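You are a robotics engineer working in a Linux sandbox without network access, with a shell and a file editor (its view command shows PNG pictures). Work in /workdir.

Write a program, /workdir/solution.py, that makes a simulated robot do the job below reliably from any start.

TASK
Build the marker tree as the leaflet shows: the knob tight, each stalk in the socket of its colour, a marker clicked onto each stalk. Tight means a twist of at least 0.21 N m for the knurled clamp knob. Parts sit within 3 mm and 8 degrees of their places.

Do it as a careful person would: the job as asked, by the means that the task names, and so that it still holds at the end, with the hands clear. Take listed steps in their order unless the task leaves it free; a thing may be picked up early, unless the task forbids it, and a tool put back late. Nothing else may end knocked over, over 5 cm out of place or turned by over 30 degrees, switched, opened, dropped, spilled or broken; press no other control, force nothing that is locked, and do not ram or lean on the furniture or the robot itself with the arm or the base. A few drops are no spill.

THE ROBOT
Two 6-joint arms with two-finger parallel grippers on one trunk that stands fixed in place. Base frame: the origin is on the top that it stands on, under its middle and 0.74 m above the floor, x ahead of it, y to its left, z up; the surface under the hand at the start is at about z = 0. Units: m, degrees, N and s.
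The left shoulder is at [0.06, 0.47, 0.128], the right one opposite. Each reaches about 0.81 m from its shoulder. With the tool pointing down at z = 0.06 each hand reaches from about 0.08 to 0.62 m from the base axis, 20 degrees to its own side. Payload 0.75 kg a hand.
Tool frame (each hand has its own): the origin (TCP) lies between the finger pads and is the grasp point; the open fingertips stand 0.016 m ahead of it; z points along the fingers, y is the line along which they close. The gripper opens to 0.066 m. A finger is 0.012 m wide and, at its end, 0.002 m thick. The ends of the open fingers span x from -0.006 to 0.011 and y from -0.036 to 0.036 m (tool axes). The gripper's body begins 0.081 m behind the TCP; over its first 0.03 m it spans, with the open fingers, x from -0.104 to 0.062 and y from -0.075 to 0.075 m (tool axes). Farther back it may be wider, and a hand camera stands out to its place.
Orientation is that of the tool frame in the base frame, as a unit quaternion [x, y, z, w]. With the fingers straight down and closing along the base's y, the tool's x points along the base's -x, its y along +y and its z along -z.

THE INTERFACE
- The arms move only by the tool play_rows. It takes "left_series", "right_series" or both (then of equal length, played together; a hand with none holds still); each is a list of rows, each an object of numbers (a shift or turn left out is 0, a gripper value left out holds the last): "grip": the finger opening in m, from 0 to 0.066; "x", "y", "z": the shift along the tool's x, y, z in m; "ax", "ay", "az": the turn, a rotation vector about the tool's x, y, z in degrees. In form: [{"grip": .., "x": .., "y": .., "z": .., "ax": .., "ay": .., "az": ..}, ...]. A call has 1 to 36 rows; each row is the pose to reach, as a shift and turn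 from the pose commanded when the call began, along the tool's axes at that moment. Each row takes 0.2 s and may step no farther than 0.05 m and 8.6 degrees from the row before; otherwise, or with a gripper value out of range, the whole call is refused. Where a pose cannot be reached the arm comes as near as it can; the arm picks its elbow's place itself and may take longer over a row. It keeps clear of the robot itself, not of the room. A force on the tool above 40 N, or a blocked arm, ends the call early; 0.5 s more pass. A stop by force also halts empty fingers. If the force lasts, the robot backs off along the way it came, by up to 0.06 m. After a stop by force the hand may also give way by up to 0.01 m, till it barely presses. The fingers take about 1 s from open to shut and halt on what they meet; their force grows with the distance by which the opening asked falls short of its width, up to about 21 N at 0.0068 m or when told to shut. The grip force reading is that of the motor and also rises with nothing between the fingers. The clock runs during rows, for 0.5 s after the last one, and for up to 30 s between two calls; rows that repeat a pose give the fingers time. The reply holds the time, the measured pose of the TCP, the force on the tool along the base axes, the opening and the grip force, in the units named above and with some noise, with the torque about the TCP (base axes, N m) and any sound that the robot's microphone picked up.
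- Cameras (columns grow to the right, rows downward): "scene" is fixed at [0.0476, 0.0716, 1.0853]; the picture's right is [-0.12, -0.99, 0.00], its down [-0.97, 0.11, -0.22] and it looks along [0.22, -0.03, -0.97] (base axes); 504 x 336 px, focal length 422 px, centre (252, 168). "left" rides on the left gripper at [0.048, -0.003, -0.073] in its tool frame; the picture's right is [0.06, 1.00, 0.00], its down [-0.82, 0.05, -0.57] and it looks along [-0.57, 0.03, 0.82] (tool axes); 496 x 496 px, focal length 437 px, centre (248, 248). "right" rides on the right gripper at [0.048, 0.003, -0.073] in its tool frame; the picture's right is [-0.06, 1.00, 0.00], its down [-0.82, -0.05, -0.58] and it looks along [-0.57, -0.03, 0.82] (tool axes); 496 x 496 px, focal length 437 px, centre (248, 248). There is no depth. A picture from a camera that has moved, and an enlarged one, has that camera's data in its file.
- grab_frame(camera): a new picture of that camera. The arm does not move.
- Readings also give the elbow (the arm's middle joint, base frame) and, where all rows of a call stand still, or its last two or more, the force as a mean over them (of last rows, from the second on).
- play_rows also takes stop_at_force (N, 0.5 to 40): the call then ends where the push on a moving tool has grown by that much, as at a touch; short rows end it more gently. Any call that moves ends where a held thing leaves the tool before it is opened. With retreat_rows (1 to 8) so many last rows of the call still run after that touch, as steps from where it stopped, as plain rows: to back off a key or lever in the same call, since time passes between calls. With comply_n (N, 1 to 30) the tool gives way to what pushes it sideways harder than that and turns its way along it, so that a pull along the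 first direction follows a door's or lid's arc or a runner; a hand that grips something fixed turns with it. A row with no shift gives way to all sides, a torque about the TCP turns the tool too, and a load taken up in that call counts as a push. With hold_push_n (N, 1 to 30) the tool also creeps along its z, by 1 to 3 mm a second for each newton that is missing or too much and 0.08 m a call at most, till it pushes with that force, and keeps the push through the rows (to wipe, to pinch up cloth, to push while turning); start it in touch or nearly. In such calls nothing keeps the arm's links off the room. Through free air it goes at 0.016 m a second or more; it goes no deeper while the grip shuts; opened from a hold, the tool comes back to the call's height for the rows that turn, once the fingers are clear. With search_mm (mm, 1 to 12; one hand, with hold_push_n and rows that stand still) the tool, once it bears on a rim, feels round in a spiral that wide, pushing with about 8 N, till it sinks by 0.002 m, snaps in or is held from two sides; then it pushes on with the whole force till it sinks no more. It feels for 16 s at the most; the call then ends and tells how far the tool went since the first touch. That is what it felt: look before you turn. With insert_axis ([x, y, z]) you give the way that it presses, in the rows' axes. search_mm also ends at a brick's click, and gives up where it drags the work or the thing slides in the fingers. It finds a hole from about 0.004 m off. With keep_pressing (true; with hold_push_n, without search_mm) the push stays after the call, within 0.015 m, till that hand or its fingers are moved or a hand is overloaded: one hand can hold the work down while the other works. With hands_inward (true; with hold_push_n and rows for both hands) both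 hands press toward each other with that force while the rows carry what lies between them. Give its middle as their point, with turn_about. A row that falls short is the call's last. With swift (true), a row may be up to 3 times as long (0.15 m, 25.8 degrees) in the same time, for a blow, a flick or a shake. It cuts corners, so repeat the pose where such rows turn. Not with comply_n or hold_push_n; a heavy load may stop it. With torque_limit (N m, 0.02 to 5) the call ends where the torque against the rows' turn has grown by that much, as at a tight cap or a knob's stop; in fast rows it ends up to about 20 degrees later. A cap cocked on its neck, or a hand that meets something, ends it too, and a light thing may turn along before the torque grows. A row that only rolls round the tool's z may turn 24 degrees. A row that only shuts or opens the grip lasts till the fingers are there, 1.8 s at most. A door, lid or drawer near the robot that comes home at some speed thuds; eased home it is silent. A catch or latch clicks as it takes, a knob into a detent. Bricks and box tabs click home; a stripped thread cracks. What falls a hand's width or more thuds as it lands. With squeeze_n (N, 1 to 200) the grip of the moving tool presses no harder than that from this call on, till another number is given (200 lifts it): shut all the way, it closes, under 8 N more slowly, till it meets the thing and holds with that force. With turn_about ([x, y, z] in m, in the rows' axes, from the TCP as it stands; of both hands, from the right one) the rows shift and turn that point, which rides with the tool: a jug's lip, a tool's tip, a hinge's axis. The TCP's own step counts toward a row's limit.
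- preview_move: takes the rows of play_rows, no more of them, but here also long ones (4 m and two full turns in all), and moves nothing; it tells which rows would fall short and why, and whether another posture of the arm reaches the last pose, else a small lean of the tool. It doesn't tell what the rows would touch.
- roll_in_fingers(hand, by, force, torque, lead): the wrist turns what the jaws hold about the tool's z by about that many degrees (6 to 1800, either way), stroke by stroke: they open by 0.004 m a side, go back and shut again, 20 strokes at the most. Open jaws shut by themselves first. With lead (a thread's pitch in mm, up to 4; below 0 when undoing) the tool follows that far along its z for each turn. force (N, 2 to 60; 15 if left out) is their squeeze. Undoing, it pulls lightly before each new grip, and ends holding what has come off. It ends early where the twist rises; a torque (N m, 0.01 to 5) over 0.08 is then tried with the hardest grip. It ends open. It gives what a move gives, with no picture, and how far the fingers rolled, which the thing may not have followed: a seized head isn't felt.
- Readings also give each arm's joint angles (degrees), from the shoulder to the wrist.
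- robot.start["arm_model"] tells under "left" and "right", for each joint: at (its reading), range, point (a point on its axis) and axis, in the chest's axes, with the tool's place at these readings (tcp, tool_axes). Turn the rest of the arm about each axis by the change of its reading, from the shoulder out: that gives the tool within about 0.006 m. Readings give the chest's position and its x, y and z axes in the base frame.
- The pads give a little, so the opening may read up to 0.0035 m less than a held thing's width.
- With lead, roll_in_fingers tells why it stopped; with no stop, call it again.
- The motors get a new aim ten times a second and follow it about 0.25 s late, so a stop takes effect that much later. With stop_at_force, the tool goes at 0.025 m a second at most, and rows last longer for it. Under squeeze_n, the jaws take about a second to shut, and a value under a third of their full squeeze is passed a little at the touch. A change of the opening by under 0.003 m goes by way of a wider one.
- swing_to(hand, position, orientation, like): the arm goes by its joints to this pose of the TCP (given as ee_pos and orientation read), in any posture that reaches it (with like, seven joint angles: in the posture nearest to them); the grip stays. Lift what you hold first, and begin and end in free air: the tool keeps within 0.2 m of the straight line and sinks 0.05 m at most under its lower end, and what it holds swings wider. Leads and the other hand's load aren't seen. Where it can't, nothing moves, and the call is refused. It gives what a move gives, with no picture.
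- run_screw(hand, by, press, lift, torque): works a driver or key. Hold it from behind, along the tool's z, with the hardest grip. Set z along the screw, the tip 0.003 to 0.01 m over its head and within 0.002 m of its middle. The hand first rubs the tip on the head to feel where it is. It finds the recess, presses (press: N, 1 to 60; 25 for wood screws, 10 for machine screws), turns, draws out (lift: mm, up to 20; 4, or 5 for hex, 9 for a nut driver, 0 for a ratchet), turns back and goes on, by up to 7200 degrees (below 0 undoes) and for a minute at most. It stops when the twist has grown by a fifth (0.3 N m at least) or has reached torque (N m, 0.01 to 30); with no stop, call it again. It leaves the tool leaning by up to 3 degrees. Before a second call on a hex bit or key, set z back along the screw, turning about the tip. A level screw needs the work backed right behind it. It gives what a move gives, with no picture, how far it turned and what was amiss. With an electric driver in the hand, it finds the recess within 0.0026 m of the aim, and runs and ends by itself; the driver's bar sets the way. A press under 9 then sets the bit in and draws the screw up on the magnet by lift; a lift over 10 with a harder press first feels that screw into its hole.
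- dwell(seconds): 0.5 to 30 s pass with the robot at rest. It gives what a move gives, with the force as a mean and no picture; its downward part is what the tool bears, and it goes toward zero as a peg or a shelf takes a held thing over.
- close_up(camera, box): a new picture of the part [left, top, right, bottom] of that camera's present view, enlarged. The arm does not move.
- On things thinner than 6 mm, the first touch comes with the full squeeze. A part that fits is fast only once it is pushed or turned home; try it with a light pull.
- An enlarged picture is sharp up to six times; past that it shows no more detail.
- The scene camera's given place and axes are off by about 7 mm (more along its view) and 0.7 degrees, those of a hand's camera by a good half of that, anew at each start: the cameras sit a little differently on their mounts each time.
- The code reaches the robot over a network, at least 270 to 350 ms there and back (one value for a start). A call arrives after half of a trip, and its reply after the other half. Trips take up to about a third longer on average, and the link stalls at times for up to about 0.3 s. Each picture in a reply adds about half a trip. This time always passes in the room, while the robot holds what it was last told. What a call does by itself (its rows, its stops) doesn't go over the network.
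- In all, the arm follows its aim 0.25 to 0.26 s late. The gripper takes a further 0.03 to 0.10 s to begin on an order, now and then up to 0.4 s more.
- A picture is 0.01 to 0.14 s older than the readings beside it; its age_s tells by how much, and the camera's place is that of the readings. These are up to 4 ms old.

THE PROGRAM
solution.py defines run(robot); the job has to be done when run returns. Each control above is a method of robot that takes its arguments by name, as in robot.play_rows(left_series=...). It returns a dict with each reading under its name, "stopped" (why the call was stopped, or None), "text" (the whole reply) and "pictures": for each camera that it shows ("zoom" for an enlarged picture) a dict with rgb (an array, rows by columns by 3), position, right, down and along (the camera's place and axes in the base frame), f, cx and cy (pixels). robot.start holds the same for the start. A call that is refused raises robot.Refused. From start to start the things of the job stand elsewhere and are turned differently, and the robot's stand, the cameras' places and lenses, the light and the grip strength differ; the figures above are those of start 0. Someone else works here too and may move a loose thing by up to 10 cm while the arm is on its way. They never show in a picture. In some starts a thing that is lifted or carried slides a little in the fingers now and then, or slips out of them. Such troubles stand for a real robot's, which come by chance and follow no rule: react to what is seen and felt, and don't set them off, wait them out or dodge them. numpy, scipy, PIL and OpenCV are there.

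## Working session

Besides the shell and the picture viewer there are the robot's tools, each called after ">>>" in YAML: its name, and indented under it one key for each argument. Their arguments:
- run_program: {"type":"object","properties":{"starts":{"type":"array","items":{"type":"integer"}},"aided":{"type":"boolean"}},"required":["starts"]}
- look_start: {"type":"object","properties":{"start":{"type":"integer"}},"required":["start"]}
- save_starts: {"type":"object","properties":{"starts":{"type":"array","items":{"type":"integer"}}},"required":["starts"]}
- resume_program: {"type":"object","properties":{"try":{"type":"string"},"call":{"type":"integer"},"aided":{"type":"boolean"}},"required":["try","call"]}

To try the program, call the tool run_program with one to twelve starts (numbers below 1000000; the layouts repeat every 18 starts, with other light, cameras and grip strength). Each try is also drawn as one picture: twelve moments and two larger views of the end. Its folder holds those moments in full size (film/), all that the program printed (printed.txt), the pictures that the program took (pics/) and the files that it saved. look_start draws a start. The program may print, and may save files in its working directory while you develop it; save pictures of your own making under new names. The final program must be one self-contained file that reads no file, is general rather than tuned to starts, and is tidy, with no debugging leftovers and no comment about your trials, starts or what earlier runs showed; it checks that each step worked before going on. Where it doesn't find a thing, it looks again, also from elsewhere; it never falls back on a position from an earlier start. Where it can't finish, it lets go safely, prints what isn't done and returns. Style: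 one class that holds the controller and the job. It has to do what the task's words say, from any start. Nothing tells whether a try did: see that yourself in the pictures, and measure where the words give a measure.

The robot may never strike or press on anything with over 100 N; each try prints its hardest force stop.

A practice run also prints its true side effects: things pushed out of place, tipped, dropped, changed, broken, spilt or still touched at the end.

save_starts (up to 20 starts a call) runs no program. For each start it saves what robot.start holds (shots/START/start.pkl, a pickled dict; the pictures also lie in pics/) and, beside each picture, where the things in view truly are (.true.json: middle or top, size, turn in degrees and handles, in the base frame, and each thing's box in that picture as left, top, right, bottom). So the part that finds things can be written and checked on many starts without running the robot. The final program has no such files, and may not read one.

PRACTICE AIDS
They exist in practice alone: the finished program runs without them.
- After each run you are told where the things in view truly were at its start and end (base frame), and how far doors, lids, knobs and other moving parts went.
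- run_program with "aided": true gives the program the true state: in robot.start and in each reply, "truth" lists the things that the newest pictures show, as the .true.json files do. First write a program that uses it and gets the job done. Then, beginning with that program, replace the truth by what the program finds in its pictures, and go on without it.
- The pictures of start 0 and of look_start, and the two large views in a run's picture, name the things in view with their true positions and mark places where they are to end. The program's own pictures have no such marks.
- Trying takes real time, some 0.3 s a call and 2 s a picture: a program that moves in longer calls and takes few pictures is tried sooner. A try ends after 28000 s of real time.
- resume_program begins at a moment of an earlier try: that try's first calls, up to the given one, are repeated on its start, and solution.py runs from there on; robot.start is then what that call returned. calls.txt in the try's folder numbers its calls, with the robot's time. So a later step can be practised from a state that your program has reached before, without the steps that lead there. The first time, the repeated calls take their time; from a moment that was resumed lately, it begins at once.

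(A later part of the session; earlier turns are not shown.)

```bash
cd /workdir; rm -rf dev/src_035; cp -r src dev/src_035; cat src/p1.py
```

```text
"""Builds the marker tree: cross, washer and knob onto the foot, then the stalks and the markers.

Every part has a small model of rods, boxes and balls. The edges of these models are fitted to the
pictures, and one Kalman filter keeps the places of the parts together with the errors of the arms
and cameras. Lengths are in mm and angles in degrees; poses are 4 x 4 matrices.
"""
import copy
import itertools
from collections import Counter
from contextlib import contextmanager
from types import SimpleNamespace

import cv2
import numpy as np
from numpy.linalg import inv, norm
from scipy.spatial import ConvexHull
from scipy.spatial.transform import Rotation

X, Y, Z = np.eye(3)


# ---------------------------------------------------------------------------------------- poses

def shift(x=0.0, y=0.0, z=0.0):
    pose = np.eye(4)
    pose[:3, 3] = x, y, z
    return pose


def turn(axis, degrees):
    x, y, z = axis
    skew = np.array([[0, -z, y], [z, 0, -x], [-y, x, 0]])
    angle = np.radians(degrees)
    pose = np.eye(4)
    pose[:3, :3] += np.sin(angle) * skew + (1 - np.cos(angle)) * skew @ skew
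    return pose


def pose_of(motion):
    """The pose for a shift and a rotation vector."""
    angle = norm(motion[3:])
    return shift(*motion[:3]) @ turn(motion[3:] / max(angle, 1e-12), angle)


def between(start, end):
    """The shift and rotation vector from one pose to another, along the axes of the first."""
    change = inv(start) @ end
    return np.r_[change[:3, 3], Rotation.from_matrix(change[:3, :3]).as_rotvec(degrees=True)]


def rows_between(start, poses):
    """The rows that lead through these poses; a turn that passes half a circle is counted on."""
    rows, last = [], np.zeros(3)
    for pose in poses:
        motion = between(start, pose)
        last = min((motion[3:], motion[3:] - 360 * unit(motion[3:])), key=lambda way: norm(way - last))
        rows.append(dict(zip(("x", "y", "z", "ax", "ay", "az"), np.r_[motion[:3] / 1000, last].round(6).tolist())))
    return rows


def apart(start, end, point=(0, 0, 0)):
    """The shift of a point and the rotation vector from one pose to another, along the base's axes."""
    return np.r_[carry(end, point) - carry(start, point), start[:3, :3] @ between(start, end)[3:]]


def carry(pose, points):
    return np.asarray(points) @ pose[:3, :3].T + pose[:3, 3]


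def unit(vectors):
    return vectors / (norm(vectors, axis=-1, keepdims=True) + 1e-9)


def angle_between(first, second):
    return np.degrees(np.arccos(np.clip(first @ second, -1, 1)))


def twists(axes, points):
    """Columns of (speed at the origin, spin) for one degree about each axis through its point."""
    spins = np.radians(axes)
    return np.hstack([np.cross(points, spins), spins]).T


def point_speeds(columns, point):
    return columns[:3] + np.cross(columns[3:].T, point).T


# --------------------------------------------------------------------------------------- solids

COLOURS = {
    "table": (1, 1, 1), "paper": (1.05, 1.05, 1.05), "panel": (1.06, 1.06, 1.06),
    "black": (0.28, 0.28, 0.28), "hole": (0.16, 0.16, 0.16), "slate": (0.42, 0.43, 0.46),
    "metal": (0.75, 0.75, 0.75), "steel": (0.6, 0.6, 0.6), "grey": (0.92, 0.93, 0.95), "wood": (0.54, 0.41, 0.34),
    "red": (0.77, 0.34, 0.33), "yellow": (1, 0.86, 0.4), "green": (0.35, 0.6, 0.41),
    "blue": (0.34, 0.47, 0.78),
}


def tones(rgb):
    """Brightness, red against green and yellow against blue, of colours relative to the table."""
    mix = np.array([[1 / 3, 0.8, 0.4], [1 / 3, -0.8, 0.4], [1 / 3, 0, -0.8]], np.float32)
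    return np.sqrt(np.asarray(rgb, np.float32) + 0.02) @ mix


def wedge(corners, colour="black"):
    """A convex solid between two four-sided faces."""
    corners = np.array(corners, float)
    planes = np.unique(ConvexHull(corners).equations.round(6), axis=0)
    return SimpleNamespace(corners=corners, planes=planes, radius=0, tone=tones(COLOURS[colour]))


def box(x0, x1, y0, y1, z0, z1, colour="black"):
    plan = ((x0, y0), (x1, y0), (x1, y1), (x0, y1))
    return wedge([(x, y, z) for z in (z0, z1) for x, y in plan], colour)


def rod(radius, z0, z1, colour, x=0, y=0):
    solid = box(x - radius, x + radius, y - radius, y + radius, z0, z1, colour)
    solid.planes = np.array([[0, 0, -1, z0], [0, 0, 1, -z1]], float)
    solid.radius, solid.centre, solid.round = radius, solid.corners.mean(0), X + Y
    return solid


def ball(radius, z, colour):
    solid = rod(radius, z - radius, z + radius, colour)
    solid.round = X + Y + Z
    return solid


def hole(radius, z, x=0, y=0):
    return rod(radius, z - 0.01, z + 0.01, "hole", x, y)


def gap(solid, points):
    """How far each point lies outside the solid, at the least."""
    gaps = (solid.planes[:, :3] @ points.T + solid.planes[:, 3:]).max(0)
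    if solid.radius:
        gaps = np.maximum(gaps, norm((points - solid.centre) * solid.round, axis=1) - solid.radius)
    return gaps


def skin(solid):
    """Points spread over the surface of the solid."""
    low, high = solid.corners.min(0), solid.corners.max(0)
    spacing = np.clip((high - low).max() / 20, 3, 14)
    grid = [np.linspace(a, b, 2 * int((b - a) / spacing / 2 + 0.5) + 1) for a, b in zip(low, high)]
    points = np.stack(np.meshgrid(*grid), -1).reshape(-1, 3)
    return points[abs(gap(solid, points)) < spacing / 2]


def pierce(solid, eye, rays):
    """How far each ray goes until it enters the solid, and the normal there."""
    slopes = rays @ solid.planes[:, :3].T + 1e-12
    crossings = -(solid.planes[:, :3] @ eye + solid.planes[:, 3]) / slopes
    entries = np.where(slopes < 0, crossings, -np.inf)
    near, far = entries.max(1), np.where(slopes > 0, crossings, np.inf).min(1)
    normals = solid.planes[entries.argmax(1), :3]
    if solid.radius:
        start, ways = (eye - solid.centre) * solid.round, rays * solid.round
        a, b = (ways ** 2).sum(1) + 1e-12, ways @ start
        root = np.sqrt(np.maximum(b * b - a * (start @ start - solid.radius ** 2), 0))
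        entry = (-b - root) / a
        normals = np.where((entry > near)[:, None], unit(start + ways * entry[:, None]), normals)
        near, far = np.maximum(near, entry), np.minimum(far, (root - b) / a)
    return np.where((near > 0) & (near < far), near, np.inf), normals


def rims(solid, eye, spacing):
    """Rows of (point, direction) along every line of the solid that may show as an edge."""
    def line(start, end):
        count = int(norm(end - start) / spacing)
        share = (np.arange(count)[:, None] + 0.5) / max(count, 1)
        return np.hstack([start + (end - start) * share, np.tile(unit(end - start), (count, 1))])

    def circle(centre, radius, first, second):
        angles = np.linspace(0, 2 * np.pi, int(6.3 * radius / spacing) + 4, endpoint=False)[:, None]
        cos, sin = np.cos(angles), np.sin(angles)
        return np.hstack([centre + radius * (first * cos + second * sin), second * cos - first * sin])

    if not solid.radius:
        pairs = [(i + k, (i + 1) % 4 + k) for k in (0, 4) for i in range(4)] + [(i, i + 4) for i in range(4)]
        return np.vstack([line(solid.corners[i], solid.corners[j]) for i, j in pairs])
    away = (eye - solid.centre) * solid.round
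    cos = min(solid.radius / (norm(away) + 1e-9), 1)
    middle = solid.centre + unit(away) * solid.radius * cos
    width, across = solid.radius * np.sqrt(1 - cos ** 2), unit(np.cross(away + 1e-6 * X, Z))
    if solid.round[2]:
        return circle(middle, width, across, unit(np.cross(away, across)))
    half = Z * np.ptp(solid.corners[:, 2]) / 2
    parts = [circle(solid.centre + half, solid.radius, X, Y)]
    if half[2] > 0.1:
        parts.append(circle(solid.centre - half, solid.radius, X, Y))
        parts += [line(foot - half, foot + half) for foot in (middle + across * width, middle - across * width)]
    return np.vstack(parts)


# ------------------------------------------------------------------------------------ the parts

SOCKETS = {"red": (85, 0), "yellow": (0, -52), "blue": (-72, 0), "green": (0, 60)}
RACK_HOLES = {"red": (26, 33), "yellow": (-26, 33), "blue": (78, 33), "green": (-78, 33)}
STALK_LENGTHS = {"red": 68.5, "yellow": 88.5, "blue": 108.5, "green": 128.5}
MARKERS = ("first marker", "second marker", "third marker", "fourth marker")
POST_TOP, BOSS_TOP, STUD_TOP, THREAD_PITCH = 49.5, 58, 76, 1.25
HUB_TOP, SOCKET_TOP, WASHER_TOP, KNOB_TOP = 10, 22, 9, 16
PEG_LENGTH, TIP_LENGTH, BALL_CENTRE, RACK_FLOOR = 16.5, 7, 20.3, 6

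MODELS = {
    "foot": [rod(60, 0, 16, "slate"), rod(14, 16, POST_TOP, "metal"),
             box(-6, 6, -6, 6, POST_TOP, BOSS_TOP, "metal"), rod(3.9, BOSS_TOP, STUD_TOP, "metal")],
    "cross": [box(6.3, 16, -16, 16, 0, HUB_TOP), box(-16, -6.3, -16, 16, 0, HUB_TOP),
              box(-7, 7, 6.3, 16, 0, HUB_TOP), box(-7, 7, -16, -6.3, 0, HUB_TOP),
              box(15, 85, -8.9, 8.9, 0, HUB_TOP), box(-72, -15, -8.9, 8.9, 0, HUB_TOP),
              box(-8.9, 8.9, 15, 60, 0, HUB_TOP), box(-8.9, 8.9, -52, -15, 0, HUB_TOP)]
    + [solid for colour, (x, y) in SOCKETS.items() for solid in (
        rod(11, 0, 4, "black", x, y), rod(11, 4, SOCKET_TOP, colour, x, y),
        hole(4.3, SOCKET_TOP, x, y))],
    "washer": [rod(14, 0, WASHER_TOP, "metal"), hole(4.4, WASHER_TOP)],
    "knob": [rod(11, 0, 4, "black"), rod(14.7, 4, KNOB_TOP, "black"), hole(4.2, KNOB_TOP)],
    "rack": [box(-102, 102, -50, 50, 0, 6, "wood"), box(-102, 102, 15, 50, 6, 20, "wood")],
    "leaflet": [box(-210, 210, 0, 302, -1, 0, "paper"), rod(34, 0, 0.15, "slate", 147, 62)]
    + [box(x, x + 101, y, y + 131.5, 0, 0.1, "panel" if (i + j) % 2 else "table")
       for i, x in enumerate((-202, -101, 0, 101)) for j, y in enumerate((7, 138.5))],
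    **{colour: [rod(3.95, 0.7, 16.8, "steel"), rod(7.5, 16.8, 45.7, colour),
                rod(3.92, 46.3, length - TIP_LENGTH, "black"), rod(2.45, length - TIP_LENGTH, length - 0.9, "steel")]
       for colour, length in STALK_LENGTHS.items()},
    **{name: [rod(6.7, 0, 12, "black"), ball(12.5, BALL_CENTRE, "grey")] for name in MARKERS},
}
SKINS = {name: np.vstack([skin(solid) for solid in solids]) for name, solids in MODELS.items()}


# ------------------------------------------------------------------------------------- the arms

SIDES = {"left": 1, "right": -1}
FULL_OPENING, CAMERA_PLACE = 66, (48, 0, -73)
LOWEST, HIGHEST = np.array([[-170, -100, 6, -170, 0, -170], [170, 67, 174, 170, 122, 170]])
STIFFNESS = np.radians([43, 265, 227, 10, 37, 10.4])  # N m for each degree that a joint trails
SAG, SAG_PER_NM = np.array([0.04, 0.05, 0.3, 0, 0.12, 0]), np.array([0, 0.17, 0.03, 2.9, 0.7, 0])
FRICTION, FRICTION_PER_NM = np.array([0.28, 0.13, 0.52, 0.12, 0.16, 0.33]), np.array([0, 0.105, 0, 0, 0, 0])
FINEST_STEPS = np.array([0.15, 0.1, 0.15, 0.04, 0.04, 0.3])
PARKED, READY = np.array([[-30.0, -28, 105, 0, 100, 0], [35, -35, 95, 0, 105, 0]])
FIXTURES = np.vstack([skin(solid) for solid in [rod(50, 0, 95, "black")] + [
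    solid for y in (470, -470) for solid in (rod(98, 0, 14, "black", 60, y), rod(62, 0, 140, "black", 60, y),
                                             box(-130, 0, y - 50, y + 50, 0, 65))]])
HAND_BODY = [box(-20, 20, -76, 76, -100, -70), box(20, 62, -14, 14, -100, -70),
             box(-70, -20, -30, 30, -140, -90), box(-128, -70, -30, 30, -140, -90),
             box(-45, 25, -35, 35, -215, -100)]
FOREARM = [box(-25, 25, -35, 35, -200, 100)]


def fingers(opening):
    """The fingertips as the hand's camera sees them."""
    corners = ((7.65, 0, 16), (-2.35, 0, 16), (-2.35, 1.65, 16), (7.65, 1.65, 16),
               (23.4, 7.6, -62), (-30, 7.6, -62), (-30, 35.6, -62), (23.4, 35.6, -62))
    return [wedge([(x, sign * (opening / 2 + y), z) for x, y, z in corners]) for sign in (-1, 1)]


def finger_room(opening):
    """The room that the whole fingers take up."""
    sections = ((17, -3, 8, 2), (-2, -7, 11, 12), (-45, -30, 32, 27), (-70, -30, 32, 27))
    faces = [np.array([(x0, 0, z), (x1, 0, z), (x1, y, z), (x0, y, z)]) + Y * opening / 2 for z, x0, x1, y in sections]
    return [wedge(np.vstack(pair) * (1, sign, 1)) for pair in zip(faces, faces[1:]) for sign in (-1, 1)]


def camera_mount(side):
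    sign = SIDES[side]
    return shift(*CAMERA_PLACE) @ shift(y=-3 * sign) @ turn(Z, -90 - 3.45 * sign) @ turn(X, 35.08) @ turn(Z, 180)


def linkage(side, joints):
    """The poses of the six links and the TCP, and the twists of the joints."""
    roll = -SIDES[side] * Z
    axes = (roll, Y, Y, roll, Y, roll)
    offsets = ((60, 470 * SIDES[side], 128), (0, 0, 0), (60, 0, 300), (0, 0, 200), (0, 0, 100), (0, 0, 105))
    poses = [np.eye(4)]
    for axis, offset, angle in zip(axes, offsets, joints):
        poses.append(poses[-1] @ shift(*offset) @ turn(axis, angle))
    links = np.array(poses[1:])
    columns = twists(np.einsum("nij,nj->ni", links[:, :3, :3], axes), links[:, :3, 3])
    return SimpleNamespace(links=links, tool=links[5] @ shift(z=95), twists=columns)


def joints_for(side, pose):
    """The joint angles for a pose of the TCP, elbow up; None beyond the arm's length."""
    sign = SIDES[side]
    x, y, z = carry(pose, (0, 0, -200)) - (60, 470 * sign, 128)
    upper, lean = np.hypot(60, 300), np.arctan2(60, 300)
    cos = (x * x + y * y + z * z - upper ** 2 - 300 ** 2) / (600 * upper)
    if abs(cos) > 1:
        return None
    bend, waist = np.arccos(cos), np.arctan2(y, x)
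    shoulder = np.arctan2(np.hypot(x, y), z) - lean - np.arctan2(300 * np.sin(bend), upper + 300 * cos)
    wrist = turn(Y, -np.degrees(shoulder + bend + lean)) @ turn(Z, -np.degrees(waist)) @ pose
    return np.degrees([-sign * waist, shoulder, bend + lean, -sign * np.arctan2(wrist[1, 2], wrist[0, 2]),
                       np.arccos(np.clip(wrist[2, 2], -1, 1)), -sign * np.arctan2(wrist[2, 1], -wrist[2, 0])])


def other_side(side):
    return "right" if side == "left" else "left"


def reach_of(side, joints):
    chain = linkage(side, joints)
    return max(norm(chain.tool[:2, 3] - chain.links[0, :2, 3]), 150)


def limb_points(chain, last):
    """Points along the arm from the shoulder to one of its links."""
    corners = [chain.links[1, :3, 3], carry(chain.links[1], 300 * Z), *chain.links[2:last + 1, :3, 3]]
    return np.vstack([np.linspace(start, end, int(norm(end - start) / 20) + 2)
                      for start, end in zip(corners, corners[1:])])


def motions(chain, point):
    """The shift of a point and the turn of the hand for one degree of each joint."""
    return np.vstack([point_speeds(chain.twists, point), np.degrees(chain.twists[3:])])


def torques(chain, point, force):
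    """The joint torques (N m) that a force (N) at a point gives."""
    return np.degrees(force @ point_speeds(chain.twists, point)) / 1000


def weight_torques(chain):
    masses = ((1, (30, 0, 150), 0.8), (2, (0, 0, 120), 0.32), (3, (0, 0, 50), 0.41),
              (4, (0, 0, 52), 0.12), (5, (0, 0, -5), 0.55))
    return sum(torques(chain, carry(chain.links[link], centre), -9.81 * mass * Z) * (np.arange(6) <= link)
               for link, centre, mass in masses)


def pointing_down(heading, tilt=0):
    """The tool's attitude, leaning by tilt towards the heading, with its camera behind it."""
    return turn(Z, heading) @ turn(Y, 180 - tilt)


# ------------------------------------------------------------------------------------- pictures

def prepare(rgb, focal, centre, camera):
    """A picture with its colours relative to the table, and their gradients."""
    smooth = cv2.GaussianBlur(rgb.astype(np.float32), (0, 0), 0.8)
    pixels = smooth[::3, ::3].reshape(-1, 3)
    light = pixels.mean(1)
    white = np.median(pixels[light >= 0.62 * np.percentile(light, 98)], axis=0) + 1
    tone = tones(smooth / white)
    slope = np.dstack([cv2.Sobel(tone, cv2.CV_32F, dx, 1 - dx, scale=1 / 8) for dx in (1, 0)])
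    strength = norm(slope, axis=2, keepdims=True)
    grain = float(np.percentile(strength, 40))
    soft = slope / (strength + 3 * grain + 0.004)
    across, down = soft[..., :3], soft[..., 3:]
    field = np.dstack([soft, (across ** 2 - down ** 2).sum(2), 2 * (across * down).sum(2)])
    return SimpleNamespace(rgb=rgb, focal=focal, centre=np.array(centre, float), camera=camera, tone=tone,
                           slope=slope, grain=grain, field=cv2.GaussianBlur(field, (0, 0), 1.0),
                           size=np.array(rgb.shape[1::-1]))


def given_pose(picture):
    pose = shift(*np.multiply(picture["position"], 1000))
    pose[:3, :3] = Rotation.from_matrix(np.c_[picture["right"], picture["down"], picture["along"]]).as_matrix()
    return pose


def sample(image, pixels):
    flat = (pixels.reshape(-1, 2) - 0.5).astype(np.float32)
    column, row = np.clip(flat, 0, np.array(image.shape[1::-1]) - 1.001).T
    i, j = row.astype(int), column.astype(int)
    down, right = (row - i)[:, None], (column - j)[:, None]
    values = ((image[i, j] * (1 - right) + image[i, j + 1] * right) * (1 - down)
              + (image[i + 1, j] * (1 - right) + image[i + 1, j + 1] * right) * down)
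    return values.reshape(*pixels.shape[:-1], image.shape[2])


def in_picture(view, pixels, border=2):
    return ((pixels > border) & (pixels < view.size - border)).all(-1)


def project(view, eye, points):
    local = carry(inv(eye), points)
    return view.centre + view.focal * local[..., :2] / np.maximum(local[..., 2:], 1)


def sight_lines(view, eye, pixels):
    return unit(np.c_[(pixels - view.centre) / view.focal, np.ones(len(pixels))]) @ eye[:3, :3].T


def cast(bodies, origin, rays):
    """What each ray meets first among the bodies, given as name: (pose, solids), and the table."""
    depth = np.where(rays[:, 2] < -0.02, origin[2] / np.maximum(-rays[:, 2], 0.02), 1e5)
    hits = SimpleNamespace(depth=depth, owner=np.full(len(rays), "table", object), normal=np.tile(Z, (len(rays), 1)),
                           tone=np.tile(tones(COLOURS["table"]), (len(rays), 1)))
    for name, (pose, solids) in bodies.items():
        eye, ways = carry(inv(pose), origin), rays @ pose[:3, :3]
        corners = np.vstack([solid.corners for solid in solids])
        middle = corners.mean(0)
        near = np.flatnonzero(norm(np.cross(ways, middle - eye), axis=1) < norm(corners - middle, axis=1).max())
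        for solid in solids if len(near) else ():
            distance, normals = pierce(solid, eye, ways[near])
            first = distance < hits.depth[near]
            chosen = near[first]
            hits.depth[chosen], hits.normal[chosen] = distance[first], normals[first] @ pose[:3, :3].T
            hits.owner[chosen], hits.tone[chosen] = name, solid.tone
    return hits


def outline(view, eye, bodies, name):
    """The edges of a body that should show, each with its step in tone where that is certain."""
    pose, solids = bodies[name]
    origin = eye[:3, 3]
    local = carry(inv(pose), origin)
    extent = norm(np.ptp(np.vstack([solid.corners for solid in solids]), axis=0))
    lines = np.vstack([rims(solid, local, max(2.5 * norm(local) / view.focal, extent / 130)) for solid in solids])
    lines = lines[in_picture(view, project(view, eye, carry(pose, lines[:, :3])))]
    points = carry(pose, lines[:, :3])
    pixels = project(view, eye, points)
    normals = unit(project(view, eye, carry(pose, lines[:, :3] + 0.05 * lines[:, 3:])) - pixels)[:, ::-1] * (1, -1)
    one, other = (cast(bodies, origin, sight_lines(view, eye, pixels + 0.7 * side * normals)) for side in (1, -1))
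    contrast = one.tone - other.tone
    sure = norm(contrast, axis=1) > 0.15
    bounding = norm(contrast, axis=1) > 0
    crease = ((one.normal * other.normal).sum(1) < 0.8) & (one.owner == other.owner)
    keep = (((one.owner == name) | (other.owner == name)) & (bounding | crease)
            & (np.minimum(one.depth, other.depth) > norm(points - origin, axis=1) - 6))
    for side in SIDES:
        keep &= sure if name == side else (one.owner != side) & (other.owner != side)
    inner = [(hits, side, keep & (hits.owner == name)) for hits, side in ((one, 2.5), (other, -2.5))]
    return SimpleNamespace(points=lines[keep, :3], pixels=pixels[keep], normals=normals[keep], sure=sure[keep],
                           bounding=bounding[keep], contrast=(unit(contrast) * sure[:, None])[keep],
                           patches=np.vstack([(pixels + side * normals)[own] for _, side, own in inner]),
                           tones=np.vstack([hits.tone[own] for hits, _, own in inner]))


def likeness(view, edges, offset=0):
    """1 if the picture has the body's colours just inside its edges, less if not."""
    miss = sample(view.tone, edges.patches + offset) - edges.tones
    return min(1, np.mean((abs(miss[:, 0]) < 0.27) & (norm(miss[:, 1:], axis=1) < 0.13)) / 0.75)


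def find_edges(view, edges, pixels, reach):
    """How far the picture's edge lies from each pixel along its normal, and whether there is one."""
    offsets = np.arange(-reach - 0.5, reach + 0.6, 0.5)
    spots = pixels[:, None] + edges.normals[:, None] * offsets[:, None]
    tangents = edges.normals[:, None, ::-1] * (1, -1)
    slope = np.mean([sample(view.slope, spots + along * tangents) for along in (-2, 0, 2)], axis=0)
    right, down = edges.normals.T[:, :, None, None]
    across, along = slope[..., :3] * right + slope[..., 3:] * down, slope[..., :3] * down - slope[..., 3:] * right
    strength = np.where(edges.sure[:, None], (across * edges.contrast[:, None]).sum(2), norm(across, axis=2))
    before, middle, after = strength[:, :-2], strength[:, 1:-1], strength[:, 2:]
    peaks = ((middle >= before) & (middle > after) & (middle > 1.2 * view.grain + 0.002)
             & (norm(along, axis=2)[:, 1:-1] < 0.6 * middle) & in_picture(view, spots[:, 1:-1]))
    merit = peaks * np.sqrt(abs(middle)) * np.exp(-(offsets[1:-1] / reach) ** 2)
    best = np.arange(len(pixels)), merit.argmax(1)
    bend = np.minimum(before[best] - 2 * middle[best] + after[best], -1e-9)
    return offsets[1:-1][best[1]] + np.clip(0.25 * (before[best] - after[best]) / bend, -0.5, 0.5), peaks.any(1)


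def best_shifts(view, edges, radius, count=1):
    """The shifts within a radius, in pixels, that lay the edges best on the picture: (score, shift)."""
    chosen = np.flatnonzero(edges.bounding)
    chosen = chosen[::len(chosen) // 150 + 1]
    radius = int(radius) + 1
    right, down = edges.normals[chosen].T[:, :, None]
    unsure = ~edges.sure[chosen, None]
    kernels = np.hstack([edges.contrast[chosen] * right, edges.contrast[chosen] * down,
                         (right ** 2 - down ** 2) * unsure, 2 * right * down * unsure]).astype(np.float32)
    scores = np.zeros((2 * radius + 1, 2 * radius + 1), np.float32)
    for (column, row), kernel in zip(edges.pixels[chosen].astype(int), kernels):
        top, left = max(row - radius, 0), max(column - radius, 0)
        window = view.field[top:row + radius + 1, left:column + radius + 1] @ kernel
        top, left = top - row + radius, left - column + radius
        scores[top:top + window.shape[0], left:left + window.shape[1]] += window
    peaks = np.argwhere(scores == cv2.dilate(scores, np.ones((7, 7), np.uint8)))
    values = scores[tuple(peaks.T)] / max(len(chosen), 1)
    return [(values[i], peaks[i, ::-1] - radius) for i in np.argsort(-values)[:count]]


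def colour_spots(view, colour):
    """The middles of the patches of one of the four colours, in pixels."""
    wanted = tones(COLOURS[colour])
    chroma = view.tone[..., 1:] / view.tone[..., :1]
    strength = norm(chroma, axis=2)
    mask = (strength > 0.55 * norm(wanted[1:]) / wanted[0]) & (chroma @ unit(wanted[1:]) > 0.94 * strength)
    mask = cv2.morphologyEx(mask.astype(np.uint8), cv2.MORPH_OPEN, np.ones((3, 3), np.uint8))
    _, _, stats, middles = cv2.connectedComponentsWithStats(mask)
    largest = 1 + np.argsort(-stats[1:, cv2.CC_STAT_AREA])[:10]
    return middles[largest[stats[largest, cv2.CC_STAT_AREA] >= 12]] + 0.5
```

```bash
cd /workdir; cat src/p2.py
```

```text
# -------------------------------------------------------------------------------------- the job

WORK_AREA = np.array([[-120, -600], [760, 600]])
ON_TABLE, LEANING, FALLEN = (30, 30, 0.3, 0.1, 0.1, 8), (30, 30, 10, 1, 1, 5), (30, 30, 2, 5, 5, 8)
SEATED, PLAY, MISLAID = (0.4, 0.4, 0.4, 0.6, 0.6, 1.5), (0, 0, 0, 1, 1, 0), (8, 8, 0.5, 0.5, 0.5, 5)
GRIPPED, SLID, ROLLED = (1.2, 0.4, 1.2, 1.2, 2.5, 1.2), (3, 0.3, 4, 1, 10, 1), (3, 0.6, 4, 10, 10, 10)
UPRIGHT_CENTRES = {"foot": 16, "washer": 7, "knob": 12, "leaflet": 0, **dict.fromkeys(MARKERS, BALL_CENTRE),
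                   **dict.fromkeys(SOCKETS, 32)}
GRIPS = {"cross": SimpleNamespace(width=17.8, height=5.5, pad=(2.5, 11)),
         "washer": SimpleNamespace(width=28, height=5, pad=(2.5, 12)),
         "knob": SimpleNamespace(width=29.4, height=10, pad=(0, 9)),
         **dict.fromkeys(SOCKETS, SimpleNamespace(width=15, height=36, pad=(2.5, 6))),
         **dict.fromkeys(MARKERS, SimpleNamespace(width=25, height=BALL_CENTRE, pad=(2.5, 7)))}
STANDING_TILTS = (0, 15, 25, 35, 45, -15, -25)
LYING_TILTS = (35, 45, 55, 65, 75, 90, 105, 120, 135, -35, -45, -60, -75, -90, -105, -120, -135)
SMALL_PARTS = ("knob", "washer", *MARKERS)
PARTS = ("foot", "cross", *SOCKETS, *SMALL_PARTS)
SEARCH_ORDER = ("leaflet", "foot", "cross", "rack", *PARTS[2:])
SWEEP = ((260, 90), (260, 290), (80, 130), (440, 90), (440, 330), (-40, 220), (580, 450))
FINGERTIP = np.array([(-3, 0, 17), (8, 0, 17)])
RETRY_SHIFTS = ((0, 0, 0), (-0.5, 0, 0), (-1.6, 0, 2), (1.3, 0, -2), (0, 1.3, 3), (0, -1.3, -3))
TRIES, VAIN_SEARCHES = 14, 3
HOVER, LIFT, STEEP = 55, 28, 50
LEAST_SUPPORT = 0.5
FIRM_TWIST, LEAST_TWIST = 0.3, 0.24


def mounting(title, parts, parent, seat, entry, push=7, clear=None):
    """A step of the leaflet. Over its seat, the part hangs free above clear and has to fit from entry down."""
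    return SimpleNamespace(title=title, parts=parts, parent=parent, seat=seat, entry=entry, push=push,
                           clear=clear or entry)


CROSS_STEP = mounting("the cross on the foot", ("cross",), "foot", shift(z=POST_TOP), 9, clear=27)
WASHER_STEP = mounting("the washer on the stud", ("washer",), "cross", shift(z=HUB_TOP), 17)
KNOB_STEP = mounting("the knob on the stud", ("knob",), "cross", shift(z=HUB_TOP + WASHER_TOP), 8)
TIGHT_STEP = SimpleNamespace(title="the knob tight", parts=())
STALK_STEPS = [mounting(f"the {colour} stalk in its socket", (colour,), "cross", shift(x, y, SOCKET_TOP - PEG_LENGTH),
                        PEG_LENGTH) for colour, (x, y) in SOCKETS.items()]
MARKER_STEPS = [mounting(f"a marker on the {colour} stalk", MARKERS, colour, shift(z=length - TIP_LENGTH),
                         TIP_LENGTH, 14) for colour, length in STALK_LENGTHS.items()]
STEPS = [CROSS_STEP, WASHER_STEP, KNOB_STEP, TIGHT_STEP, *STALK_STEPS, *MARKER_STEPS]


def label(name):
    return f"the {name} stalk" if name in SOCKETS else "the " + name


def in_work_area(point):
    return (np.clip(point[:2], *WORK_AREA) == point[:2]).all()


def spun(pose, pitch=15):
    return [pose @ turn(Z, angle) for angle in range(0, 360, pitch)]


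def resting_poses(name, propped=False):
    """The ways in which a part may rest, about the point by which it is found; propped, with one end on something."""
    if name == "leaflet":
        return [turn(Z, heading) @ turn(X, 60.3) for heading in range(-105, -74, 3)]
    poses = [shift(z=RACK_FLOOR if name in SOCKETS else 0)]
    if name in MARKERS:
        poses += [pose @ turn(Y, 73.5) @ shift(z=-BALL_CENTRE) for pose in spun(shift(z=12.5), 20)]
    if name in SOCKETS:
        peg_up = 90 + np.degrees(np.arcsin(13.5 / (STALK_LENGTHS[name] - 32)))
        for height, pitch in ((7.5, 90), (13, 74), (16, peg_up))[:3 if propped else 1]:
            poses += [pose @ turn(Y, pitch) @ shift(z=-32) for pose in spun(shift(z=height), 6)]
    return poses


def camera_frame(camera):
    return camera + " camera" if camera in SIDES else camera


def cheapest(entries):
    return min(entries, key=lambda entry: entry[0], default=(np.inf, None))


def better(first, second):
    return second if second[0] > first[0] else first


def opening_for(name):
    return GRIPS[name].width + (30 if name == "cross" else 20)


def grips_along(name, pose, upright):
    """Poses of the TCP whose fingers close square to the part's axis."""
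    grip, standing = GRIPS[name], pose[2, 2] > 0.7
    for tilt in (0,) if upright else STANDING_TILTS if standing else LYING_TILTS:
        tool = pointing_down(0, tilt) @ shift(-grip.pad[0], 0, -grip.pad[1])
        if name == "cross":
            for arm, back in itertools.product(range(0, 360, 90), (0, 180)):
                yield abs(tilt) / 15 + 2 * bool(back), [turn(Z, arm) @ shift(28, 0, grip.height) @ turn(Z, back) @ tool]
        else:
            level = np.degrees(np.arctan2(pose[2, 1], pose[2, 0]))
            spins = range(0, 360, 15) if standing else (level, level + 180)
            cost = abs(tilt - 15 * (name in MARKERS)) / 15 + (tilt < 0)
            yield cost, [shift(z=grip.height) @ turn(Z, spin) @ tool for spin in spins]


def grips_round_ball(name, pose):
    """Poses of the TCP on the ball of a lying marker, from any side that leaves its neck free."""
    pad, centre = GRIPS[name].pad, carry(pose, BALL_CENTRE * Z)
    for heading, tilt in itertools.product(range(0, 360, 30), (0, 20, 40, 55, -40)):
        tool = inv(pose) @ shift(*centre) @ pointing_down(heading, tilt) @ shift(-pad[0], 0, -pad[1])
        if abs(tool[2, 1]) < 0.6 and tool[2, 2] < 0.65:
            yield 1 + angle_between(-tool[:3, 2], Z) / 15, [tool]


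def shows_neck(tool, least=27):
    """Whether the hand's camera sees the neck of a marker past its ball, with the TCP at this pose on it."""
    return angle_between(unit(carry(tool, CAMERA_PLACE) - BALL_CENTRE * Z), Z) > least


def grip_choices(name, pose, upright):
    """Lists of poses of the TCP on a part, each list with its cost; within a list the part goes to its goal alike."""
    def off_the_ground(tool):
        lowest = carry(pose @ tool, FINGERTIP)[:, 2].min() - min(pose[2, 3], carry(pose, SKINS[name])[:, 2].min())
        return inv(pose) @ shift(z=max(1.2 - lowest, 0)) @ pose @ tool

    choices = list(grips_along(name, pose, upright))
    if name in MARKERS and pose[2, 2] < 0.7:
        choices += grips_round_ball(name, pose)
    return sorted(((cost, [off_the_ground(tool) for tool in tools]) for cost, tools in choices
                   if name not in MARKERS or shows_neck(tools[0])), key=lambda entry: entry[0])


class MarkerTreeJob:
    """The controller and the job. A step that does not work raises RuntimeError, and is then tried again."""

    def __init__(self, robot):
        self.robot = robot
        self.reply = robot.start
        names = [side + what for side in SIDES for what in (" offsets", " sag", "", " camera")] + ["scene", *MODELS]
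        self.slots = {name: slice(6 * i, 6 * i + 6) for i, name in enumerate(names)}
        self.belief = SimpleNamespace(frames={}, errors=np.zeros(6 * len(names)), cov=np.zeros((6 * len(names),) * 2))
        self.arms = {side: SimpleNamespace(aim=None, heading=0, lag=np.zeros((2, 6)), seen_at=np.zeros(6),
                                           camera_offsets=[], held=None, fingers_seen=False) for side in SIDES}
        self.seats = {colour: ("rack", shift(x, y, RACK_FLOOR)) for colour, (x, y) in RACK_HOLES.items()}
        self.last_seen, self.fallen = {}, set()
        self.mirages, self.jams, self.missed_grips = [], [], []
        self.table_view = self.turn_costs = None
        self.caught = self.tight = False
        self.vain_searches = 0
        self.read(robot.start)
        for side in SIDES:
            self.doubt(side + " offsets", np.diag([1.2, 1.5, 1.5, 2.5, 2.5, 3.5]) ** 2)
            self.doubt(side + " sag", np.diag([0, 0.15, 0.15, 0.7, 0.7, 0]) ** 2)
            self.belief.frames[side] = SimpleNamespace(parent=None, local=np.eye(4))
            self.anchor(side + " camera", self.place(side) @ camera_mount(side), (3, 3, 5.5, 0.4, 0.4, 0.4), side)
        self.lenses = {camera: SimpleNamespace(focal=picture["f"], centre=np.array([picture["cx"], picture["cy"]]),
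                                               size=np.array(picture["rgb"].shape[1::-1]))
                       for camera, picture in robot.start["pictures"].items()}
        self.anchor("scene", given_pose(robot.start["pictures"]["scene"]), (8, 8, 10, 0.7, 0.7, 0.7))

    # ----------------------------------------------------------------- what is believed to be where

    def read(self, reply):
        """Takes over the readings; the TCP's position is read more finely than the joints and refines them."""
        self.reply = reply
        for side, arm in self.arms.items():
            joints = np.delete(reply[side + "_joint angles"], 2)
            chain = linkage(side, joints)
            tip = chain.tool[:3, 3]
            slopes = point_speeds(chain.twists, tip)
            miss = np.multiply(reply[side + "_ee_pos"], 1000) - tip
            arm.joints = joints + slopes.T @ np.linalg.solve(slopes @ slopes.T + 6 * np.eye(3), miss)
            arm.opening = 1000 * reply[side + "_gripper_width"]

    def read_camera(self, side, picture):
        """A picture's place tells whether the joints have crept on since they were read."""
        arm = self.arms[side]
        chain = linkage(side, arm.joints)
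        eye, weights = chain.tool @ camera_mount(side), np.array([1, 1, 1, 3, 3, 3])
        arm.camera_offsets.append(apart(eye, given_pose(picture)))
        crept = (arm.camera_offsets[-1] - np.median(arm.camera_offsets, axis=0)) * weights
        slopes = motions(chain, eye[:3, 3]) * weights[:, None]
        arm.joints = arm.joints + np.linalg.solve(slopes.T @ slopes + np.eye(6), slopes.T @ crept)

    def joint_errors(self, side, joints):
        offsets, sag = (self.belief.errors[self.slots[side + what]] for what in (" offsets", " sag"))
        return offsets + sag * weight_torques(linkage(side, joints))

    def true_chain(self, side, joints):
        return linkage(side, joints + self.joint_errors(side, joints))

    def place(self, name):
        if name is None:
            return np.eye(4)
        frame = self.belief.frames[name]
        if name in SIDES:
            return self.true_chain(name, self.arms[name].joints).tool @ frame.local
        return self.place(frame.parent) @ frame.local

    def known(self, name):
        return name in self.belief.frames

    def root(self, name):
        parent = self.belief.frames[name].parent
        return self.root(parent) if parent in MODELS else name

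    def is_held(self, name):
        return any(arm.held == name for arm in self.arms.values())

    def is_loose(self, name):
        return name in GRIPS and self.belief.frames[name].parent is None

    def seated_on(self, parent):
        return [name for name, (holder, _) in self.seats.items() if holder == parent]

    @staticmethod
    def freedoms(pose):
        axes = pose[:3, :3]
        return np.hstack([np.vstack([axes, 0 * axes]), twists(axes.T, pose[:3, 3])])

    def sway(self, name):
        """The twist of a frame for each number that the filter estimates."""
        parent = self.belief.frames[name].parent
        columns = self.sway(parent) if parent else np.zeros((6, len(self.belief.errors)))
        columns[:, self.slots[name]] = self.freedoms(self.place(name))
        if name in SIDES:
            chain = self.true_chain(name, self.arms[name].joints)
            columns[:, self.slots[name + " offsets"]] = chain.twists
            columns[:, self.slots[name + " sag"]] = chain.twists * weight_torques(chain)
        return columns

    def doubt(self, name, covariance):
        slot, cov = self.slots[name], self.belief.cov
        cov[slot], cov[:, slot] = 0, 0
        cov[slot, slot] = covariance

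    def anchor(self, name, pose, spread, parent=None, about=None):
        """Starts a new belief: a pose that rides on a parent, uncertain by spread along the axes of about."""
        self.belief.frames[name] = SimpleNamespace(parent=parent, local=inv(self.place(parent)) @ pose)
        self.doubt(name, 0)
        self.unsettle(name, spread, about)

    def unsettle(self, name, spread, about=None):
        """Allows for a body having moved by about so much along the axes of about, or of the base."""
        pose, slot = self.place(name), self.slots[name]
        about = shift(*pose[:3, 3]) if about is None else about
        root = np.linalg.solve(self.freedoms(pose), self.freedoms(about)) * spread
        self.belief.cov[slot, slot] += root @ root.T

    def spin(self, name, angle):
        """Turns a belief about its own axis, and takes that angle as certain."""
        slot, cov = self.slots[name], self.belief.cov
        back = np.kron(np.eye(2), turn(Z, -angle)[:3, :3]) * (1, 1, 1, 1, 1, 0)
        self.belief.frames[name].local = self.belief.frames[name].local @ turn(Z, angle)
        cov[slot] = back @ cov[slot]
        cov[:, slot] = cov[:, slot] @ back.T

    def fill(self, parent):
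        """Believes what is seated on a body to be there."""
        for name in self.seated_on(parent):
            self.anchor(name, self.place(parent) @ self.seats[name][1], SEATED, parent)
            self.fill(name)

    def forget(self, name):
        for child in [other for other, frame in self.belief.frames.items() if frame.parent == name]:
            self.forget(child)
        self.last_seen[name] = self.place(name)[:3, 3]
        del self.belief.frames[name]

    @contextmanager
    def imagining(self):
        kept = self.belief, self.seats
        self.belief, self.seats = copy.deepcopy(kept)
        try:
            yield
        finally:
            self.belief, self.seats = kept

    def correct(self, change):
        self.belief.errors += change
        for name, frame in self.belief.frames.items():
            frame.local = frame.local @ pose_of(change[self.slots[name]])

    def loosen(self, side):
        """What the joint errors leave unexplained fades and renews itself as the arm moves."""
        arm, slot, cov = self.arms[side], self.slots[side], self.belief.cov
        kept = np.exp(-norm(arm.joints - arm.seen_at) / 80 - 0.02)
        arm.seen_at = arm.joints
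        frame = self.belief.frames[side]
        frame.local = pose_of(kept * between(np.eye(4), frame.local))
        cov[slot] *= kept
        cov[:, slot] *= kept
        cov[slot, slot] += (1 - kept ** 2) * np.diag([0.7, 0.7, 0.7, 0.15, 0.15, 0.15]) ** 2

    def bodies(self, view):
        bodies = {name: (self.place(name), solids) for name, solids in MODELS.items() if self.known(name)}
        for side, arm in self.arms.items():
            if view.camera == camera_frame(side):
                bodies[side] = self.place(side), fingers(arm.opening)
            elif view.camera == "scene" and arm.held:
                bodies[side] = self.place(side), fingers(arm.opening) + HAND_BODY
        return bodies

    # --------------------------------------------------------------------------------------- seeing

    def edges(self, view, name):
        return outline(view, self.place(view.camera), self.bodies(view), name)

    def edge_slopes(self, view, name, edges):
        """The pixels of the edges, and how fast each moves along its normal with each estimated number."""
        eye, points = self.place(view.camera), carry(self.place(name), edges.points)
        pixels, depth = project(view, eye, points), carry(inv(eye), points)[:, 2:]
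        inward = -((pixels - view.centre) * edges.normals).sum(1)
        gradients = (np.c_[view.focal * edges.normals, inward] / depth) @ eye[:3, :3].T
        return pixels, np.hstack([gradients, np.cross(points, gradients)]) @ (self.sway(name) - self.sway(view.camera))

    def pixels_per_mm(self, view, name):
        return view.focal / norm(self.place(name)[:3, 3] - self.place(view.camera)[:3, 3])

    def fit(self, view, name, edges, offset, reach):
        """Draws the edges onto the picture's, beginning with a shift; returns how unlikely that correction was."""
        cov, total = self.belief.cov, np.zeros(len(self.belief.errors))
        blur = 0.3 ** 2 + (0.15 * self.pixels_per_mm(view, name)) ** 2
        for stage, width in enumerate((0, reach, reach, (reach + 2) / 2, 2.5, 2)):
            if stage in (1, 3, 5):
                edges = self.edges(view, name)
            pixels, slopes = self.edge_slopes(view, name, edges)
            misses, found = find_edges(view, edges, pixels, width) if stage else (edges.normals @ offset, True)
            worth = found * np.where(edges.bounding, 1, 0.4) / blur / max(1, len(pixels) / 30)
            change = np.zeros_like(total)
            for tolerance in (width, width / 2, width / 4) if stage else (1e3,):
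                weighted = slopes.T * (worth / (1 + ((misses - slopes @ change) / tolerance) ** 2))
                information = weighted @ slopes
                gain = inv(np.eye(len(cov)) + information @ cov)
                pull = gain @ (weighted @ misses + information @ total)
                change = cov @ pull - total
            self.correct(change)
            total += change
        self.belief.cov = (cov @ gain + gain.T @ cov) / 2
        return pull @ total

    def support(self, view, name):
        """The share of a body's edges, and of its colours, that the picture bears out."""
        edges = self.edges(view, name)
        if edges.bounding.sum() < 12:
            return 0
        misses, found = find_edges(view, edges, edges.pixels, 3)
        tolerance = np.clip((3 if name == "leaflet" else 0.5) * self.pixels_per_mm(view, name), 1, 3)
        share = np.average(found & (abs(misses) < tolerance), weights=edges.bounding * (1.0 + edges.sure))
        return share if self.is_held(name) else share * likeness(view, edges)

    def see(self, view, name):
        """Fits a body near its believed place: True if it is there, False if not, None if it is out of sight."""
        edges = self.edges(view, name)
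        if edges.bounding.sum() < 14:
            return None
        _, slopes = self.edge_slopes(view, name, edges)
        spread = np.sqrt(((slopes @ self.belief.cov) * slopes).sum(1).max())
        reach = np.clip(min(2 * spread, 0.06 * np.ptp(edges.pixels, axis=0).max()), 2.5, 30)
        before = self.belief
        best = (0.8 if name in SIDES else LEAST_SUPPORT, before)
        for offset in [offset for _, offset in best_shifts(view, edges, min(3 * spread + 2, 130), 2)] + [np.zeros(2)]:
            if best[1] is before or best[0] < 0.7:
                self.belief = copy.deepcopy(before)
                if self.fit(view, name, edges, offset, reach) < 45:
                    best = better(best, (self.support(view, name), self.belief))
        self.belief = best[1]
        return self.belief is not before

    def on_plane(self, view, pixels, height):
        eye = self.place(view.camera)
        rays = sight_lines(view, eye, np.reshape(pixels, (-1, 2)))
        return eye[:3, 3] + rays * (eye[2, 3] - height) / np.maximum(-rays[:, 2:], 0.05)

    def slide_to_fit(self, view, name, pose, radius, count=1):
        """Slides a guessed pose over the table to where its edges fit best: a list of (score, pose)."""
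        eye = self.place(view.camera)
        edges = outline(view, eye, {name: (pose, MODELS[name])}, name)
        if edges.bounding.sum() < 14:
            return []
        middle = carry(pose, edges.points.mean(0))
        pixel = project(view, eye, middle)
        return [(score * likeness(view, edges, offset),
                 shift(*self.on_plane(view, pixel + offset, middle[2])[0] - middle) @ pose)
                for score, offset in best_shifts(view, edges, radius, count)]

    def guesses_by_colour(self, view, name):
        """Poses of the cross or the rack from pairs of coloured patches."""
        layout, height = (SOCKETS, 19) if name == "cross" else (RACK_HOLES, 38)
        spots = {colour: self.on_plane(view, colour_spots(view, colour), height)[:, :2] @ (1, 1j) for colour in layout}
        for first, second in itertools.combinations(layout, 2):
            start, end = complex(*layout[first]), complex(*layout[second])
            for one, other in itertools.product(spots[first], spots[second]):
                if abs(abs(other - one) - abs(end - start)) < 8 + 0.06 * abs(end - start):
                    heading = np.angle((other - one) / (end - start))
                    origin = (one + other - (start + end) * np.exp(1j * heading)) / 2
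                    pose = shift(origin.real, origin.imag) @ turn(Z, np.degrees(heading))
                    yield from self.slide_to_fit(view, name, pose, 10)

    def grounded(self, view, pixel, height):
        """Where on the table, the rack or the foot a thing rests whose middle, so high, shows at this pixel."""
        floors = {name: (self.place(name), MODELS[name]) for name in ("foot", "rack") if self.known(name)}
        for level in (20, 16, RACK_FLOOR, 0):
            x, y, _ = self.on_plane(view, pixel, level + height)[0]
            if not level or abs(40 - cast(floors, np.array([x, y, 40]), -Z[None]).depth[0] - level) < 2:
                return x, y, level

    def guesses(self, view, name, nearby):
        """Likely poses of a body anywhere in a picture, or only where it is believed to show; the best first."""
        def ranked(found, count):
            chosen = []
            for score, pose in sorted(found, key=lambda guess: -guess[0]):
                if (len(chosen) < count and all(norm(between(pose, other)) > 6 for _, other in chosen)
                        and self.is_free(view, name, pose)):
                    chosen.append((score, pose))
            return chosen

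        if name in ("cross", "rack"):
            return ranked(self.guesses_by_colour(view, name), 4)
        rests, centre = resting_poses(name, name in self.fallen), (0, 0, UPRIGHT_CENTRES[name])
        if nearby is not None:
            pixels = [project(view, self.place(view.camera), carry(nearby, centre))]
        elif name in SOCKETS:
            pixels = colour_spots(view, name)
        else:
            tile = 200 if name == "leaflet" else 100
            grid = np.stack(np.meshgrid(*[np.arange(tile / 2, side, tile) for side in view.size]), -1)
            spots = filter(in_work_area, self.on_plane(view, grid, centre[2]))
            rough = [guess for x, y, _ in spots for rest in (rests[1::2] if name == "leaflet" else rests[:1])
                     for guess in self.slide_to_fit(view, name, shift(x, y) @ rest, 0.6 * tile, 3)]
            pixels = [project(view, self.place(view.camera), carry(pose, centre)) for _, pose in ranked(rough, 10)]
        fine, radius = [], 20 if name == "leaflet" else 6
        for pixel in pixels:
            poses = [shift(*self.on_plane(view, pixel, carry(rests[0], centre)[2])[0, :2]) @ rest for rest in rests]
            if name in GRIPS:
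                poses[name in SOCKETS:] = [shift(*self.grounded(view, pixel, carry(rest, centre)[2])) @ rest
                                           for rest in rests[name in SOCKETS:]]
            fine += ranked([guess for pose in poses for guess in self.slide_to_fit(view, name, pose, radius)], 2)
        return ranked(fine, 8)

    def is_free(self, view, name, pose):
        """Whether a body could be seen at this pose: on the table, clear of the robot and of what is known."""
        points = carry(pose, SKINS[name][::7])
        middle = points.mean(0)
        if not in_work_area(middle) or norm(middle[:2]) < 60:
            return False
        if any(norm(middle[:2] - (60, 470 * sign)) < 95 for sign in SIDES.values()):
            return False
        pixels, eye = project(view, self.place(view.camera), points), self.place(view.camera)[:3, 3]
        if name in SMALL_PARTS and (np.clip(pixels, 0, view.size) != pixels).any():
            return False
        others = {other: body for other, body in self.bodies(view).items() if other != name}
        sunk = np.zeros(len(points), bool)
        for place, solids in others.values():
            sunk |= np.any([gap(solid, carry(inv(place), points)) < 0.5 for solid in solids], axis=0)
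        hits = cast(others, eye, unit(points - eye))
        taken = (hits.depth < norm(points - eye, axis=1) - 4) | np.isin(hits.owner, SMALL_PARTS)
        return taken.mean() < 0.6 and sunk.mean() < 0.3

    def turn_to_sockets(self, view):
        """Turns the believed foot so that the sockets of its cross lie on their colours."""
        spots = {colour: colour_spots(view, colour) for colour in SOCKETS}
        tops = [(x, y, SOCKET_TOP) for x, y in SOCKETS.values()]

        def miss(angle):
            cross = self.place("foot") @ turn(Z, angle) @ self.seats["cross"][1]
            pixels = project(view, self.place(view.camera), carry(cross, tops))
            return sum(norm(spots[colour] - pixel, axis=1).min(initial=40) for colour, pixel in zip(SOCKETS, pixels))

        self.belief.frames["foot"].local = self.place("foot") @ turn(Z, min(range(360), key=miss))

    def handicap(self, name, guess):
        """How much better than usual a body has to fit where a mirage was, or if it rests in an unlikely way."""
        mirage = name in PARTS[2:] and any(norm(self.place(name)[:2, 3] - spot[:2]) < 15 for spot in self.mirages)
        toppled = name in MARKERS and name not in self.fallen and guess[2, 2] < 0.7
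        propped = name in SOCKETS and 0.1 < abs(guess[2, 2]) < 0.7
        return 0.18 * mirage + 0.06 * toppled + 0.08 * propped

    def find(self, view, name, needed=0.62, nearby=None):
        """Looks for a body in a picture, however it may rest, and keeps the pose that fits best."""
        before, best = self.belief, (needed, self.belief)
        self.belief = empty = copy.deepcopy(before)
        if self.known(name):
            self.forget(name)
        for _, pose in self.guesses(view, name, nearby):
            self.belief = copy.deepcopy(empty)
            self.anchor(name, pose, LEANING if name == "leaflet" else FALLEN if name in self.fallen else ON_TABLE,
                        about=shift(*carry(pose, UPRIGHT_CENTRES.get(name, 0) * Z)))
            bodies = [name]
            if name == "foot" and "cross" in self.seats:
                self.turn_to_sockets(view)
                bodies.append("cross")
            self.fill(name)
            for body in bodies:
                self.fit(view, body, self.edges(view, body), np.zeros(2), 7 if name == "leaflet" or body != name else 4)
            score = min(self.support(view, body) for body in bodies) - self.handicap(name, pose)
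            best = better(best, (score, self.belief))
        self.belief = best[1]
        if self.belief is not before:
            self.seats.pop(name, None)
            if name == "foot":
                self.turn_costs = None
        return self.belief is not before
```

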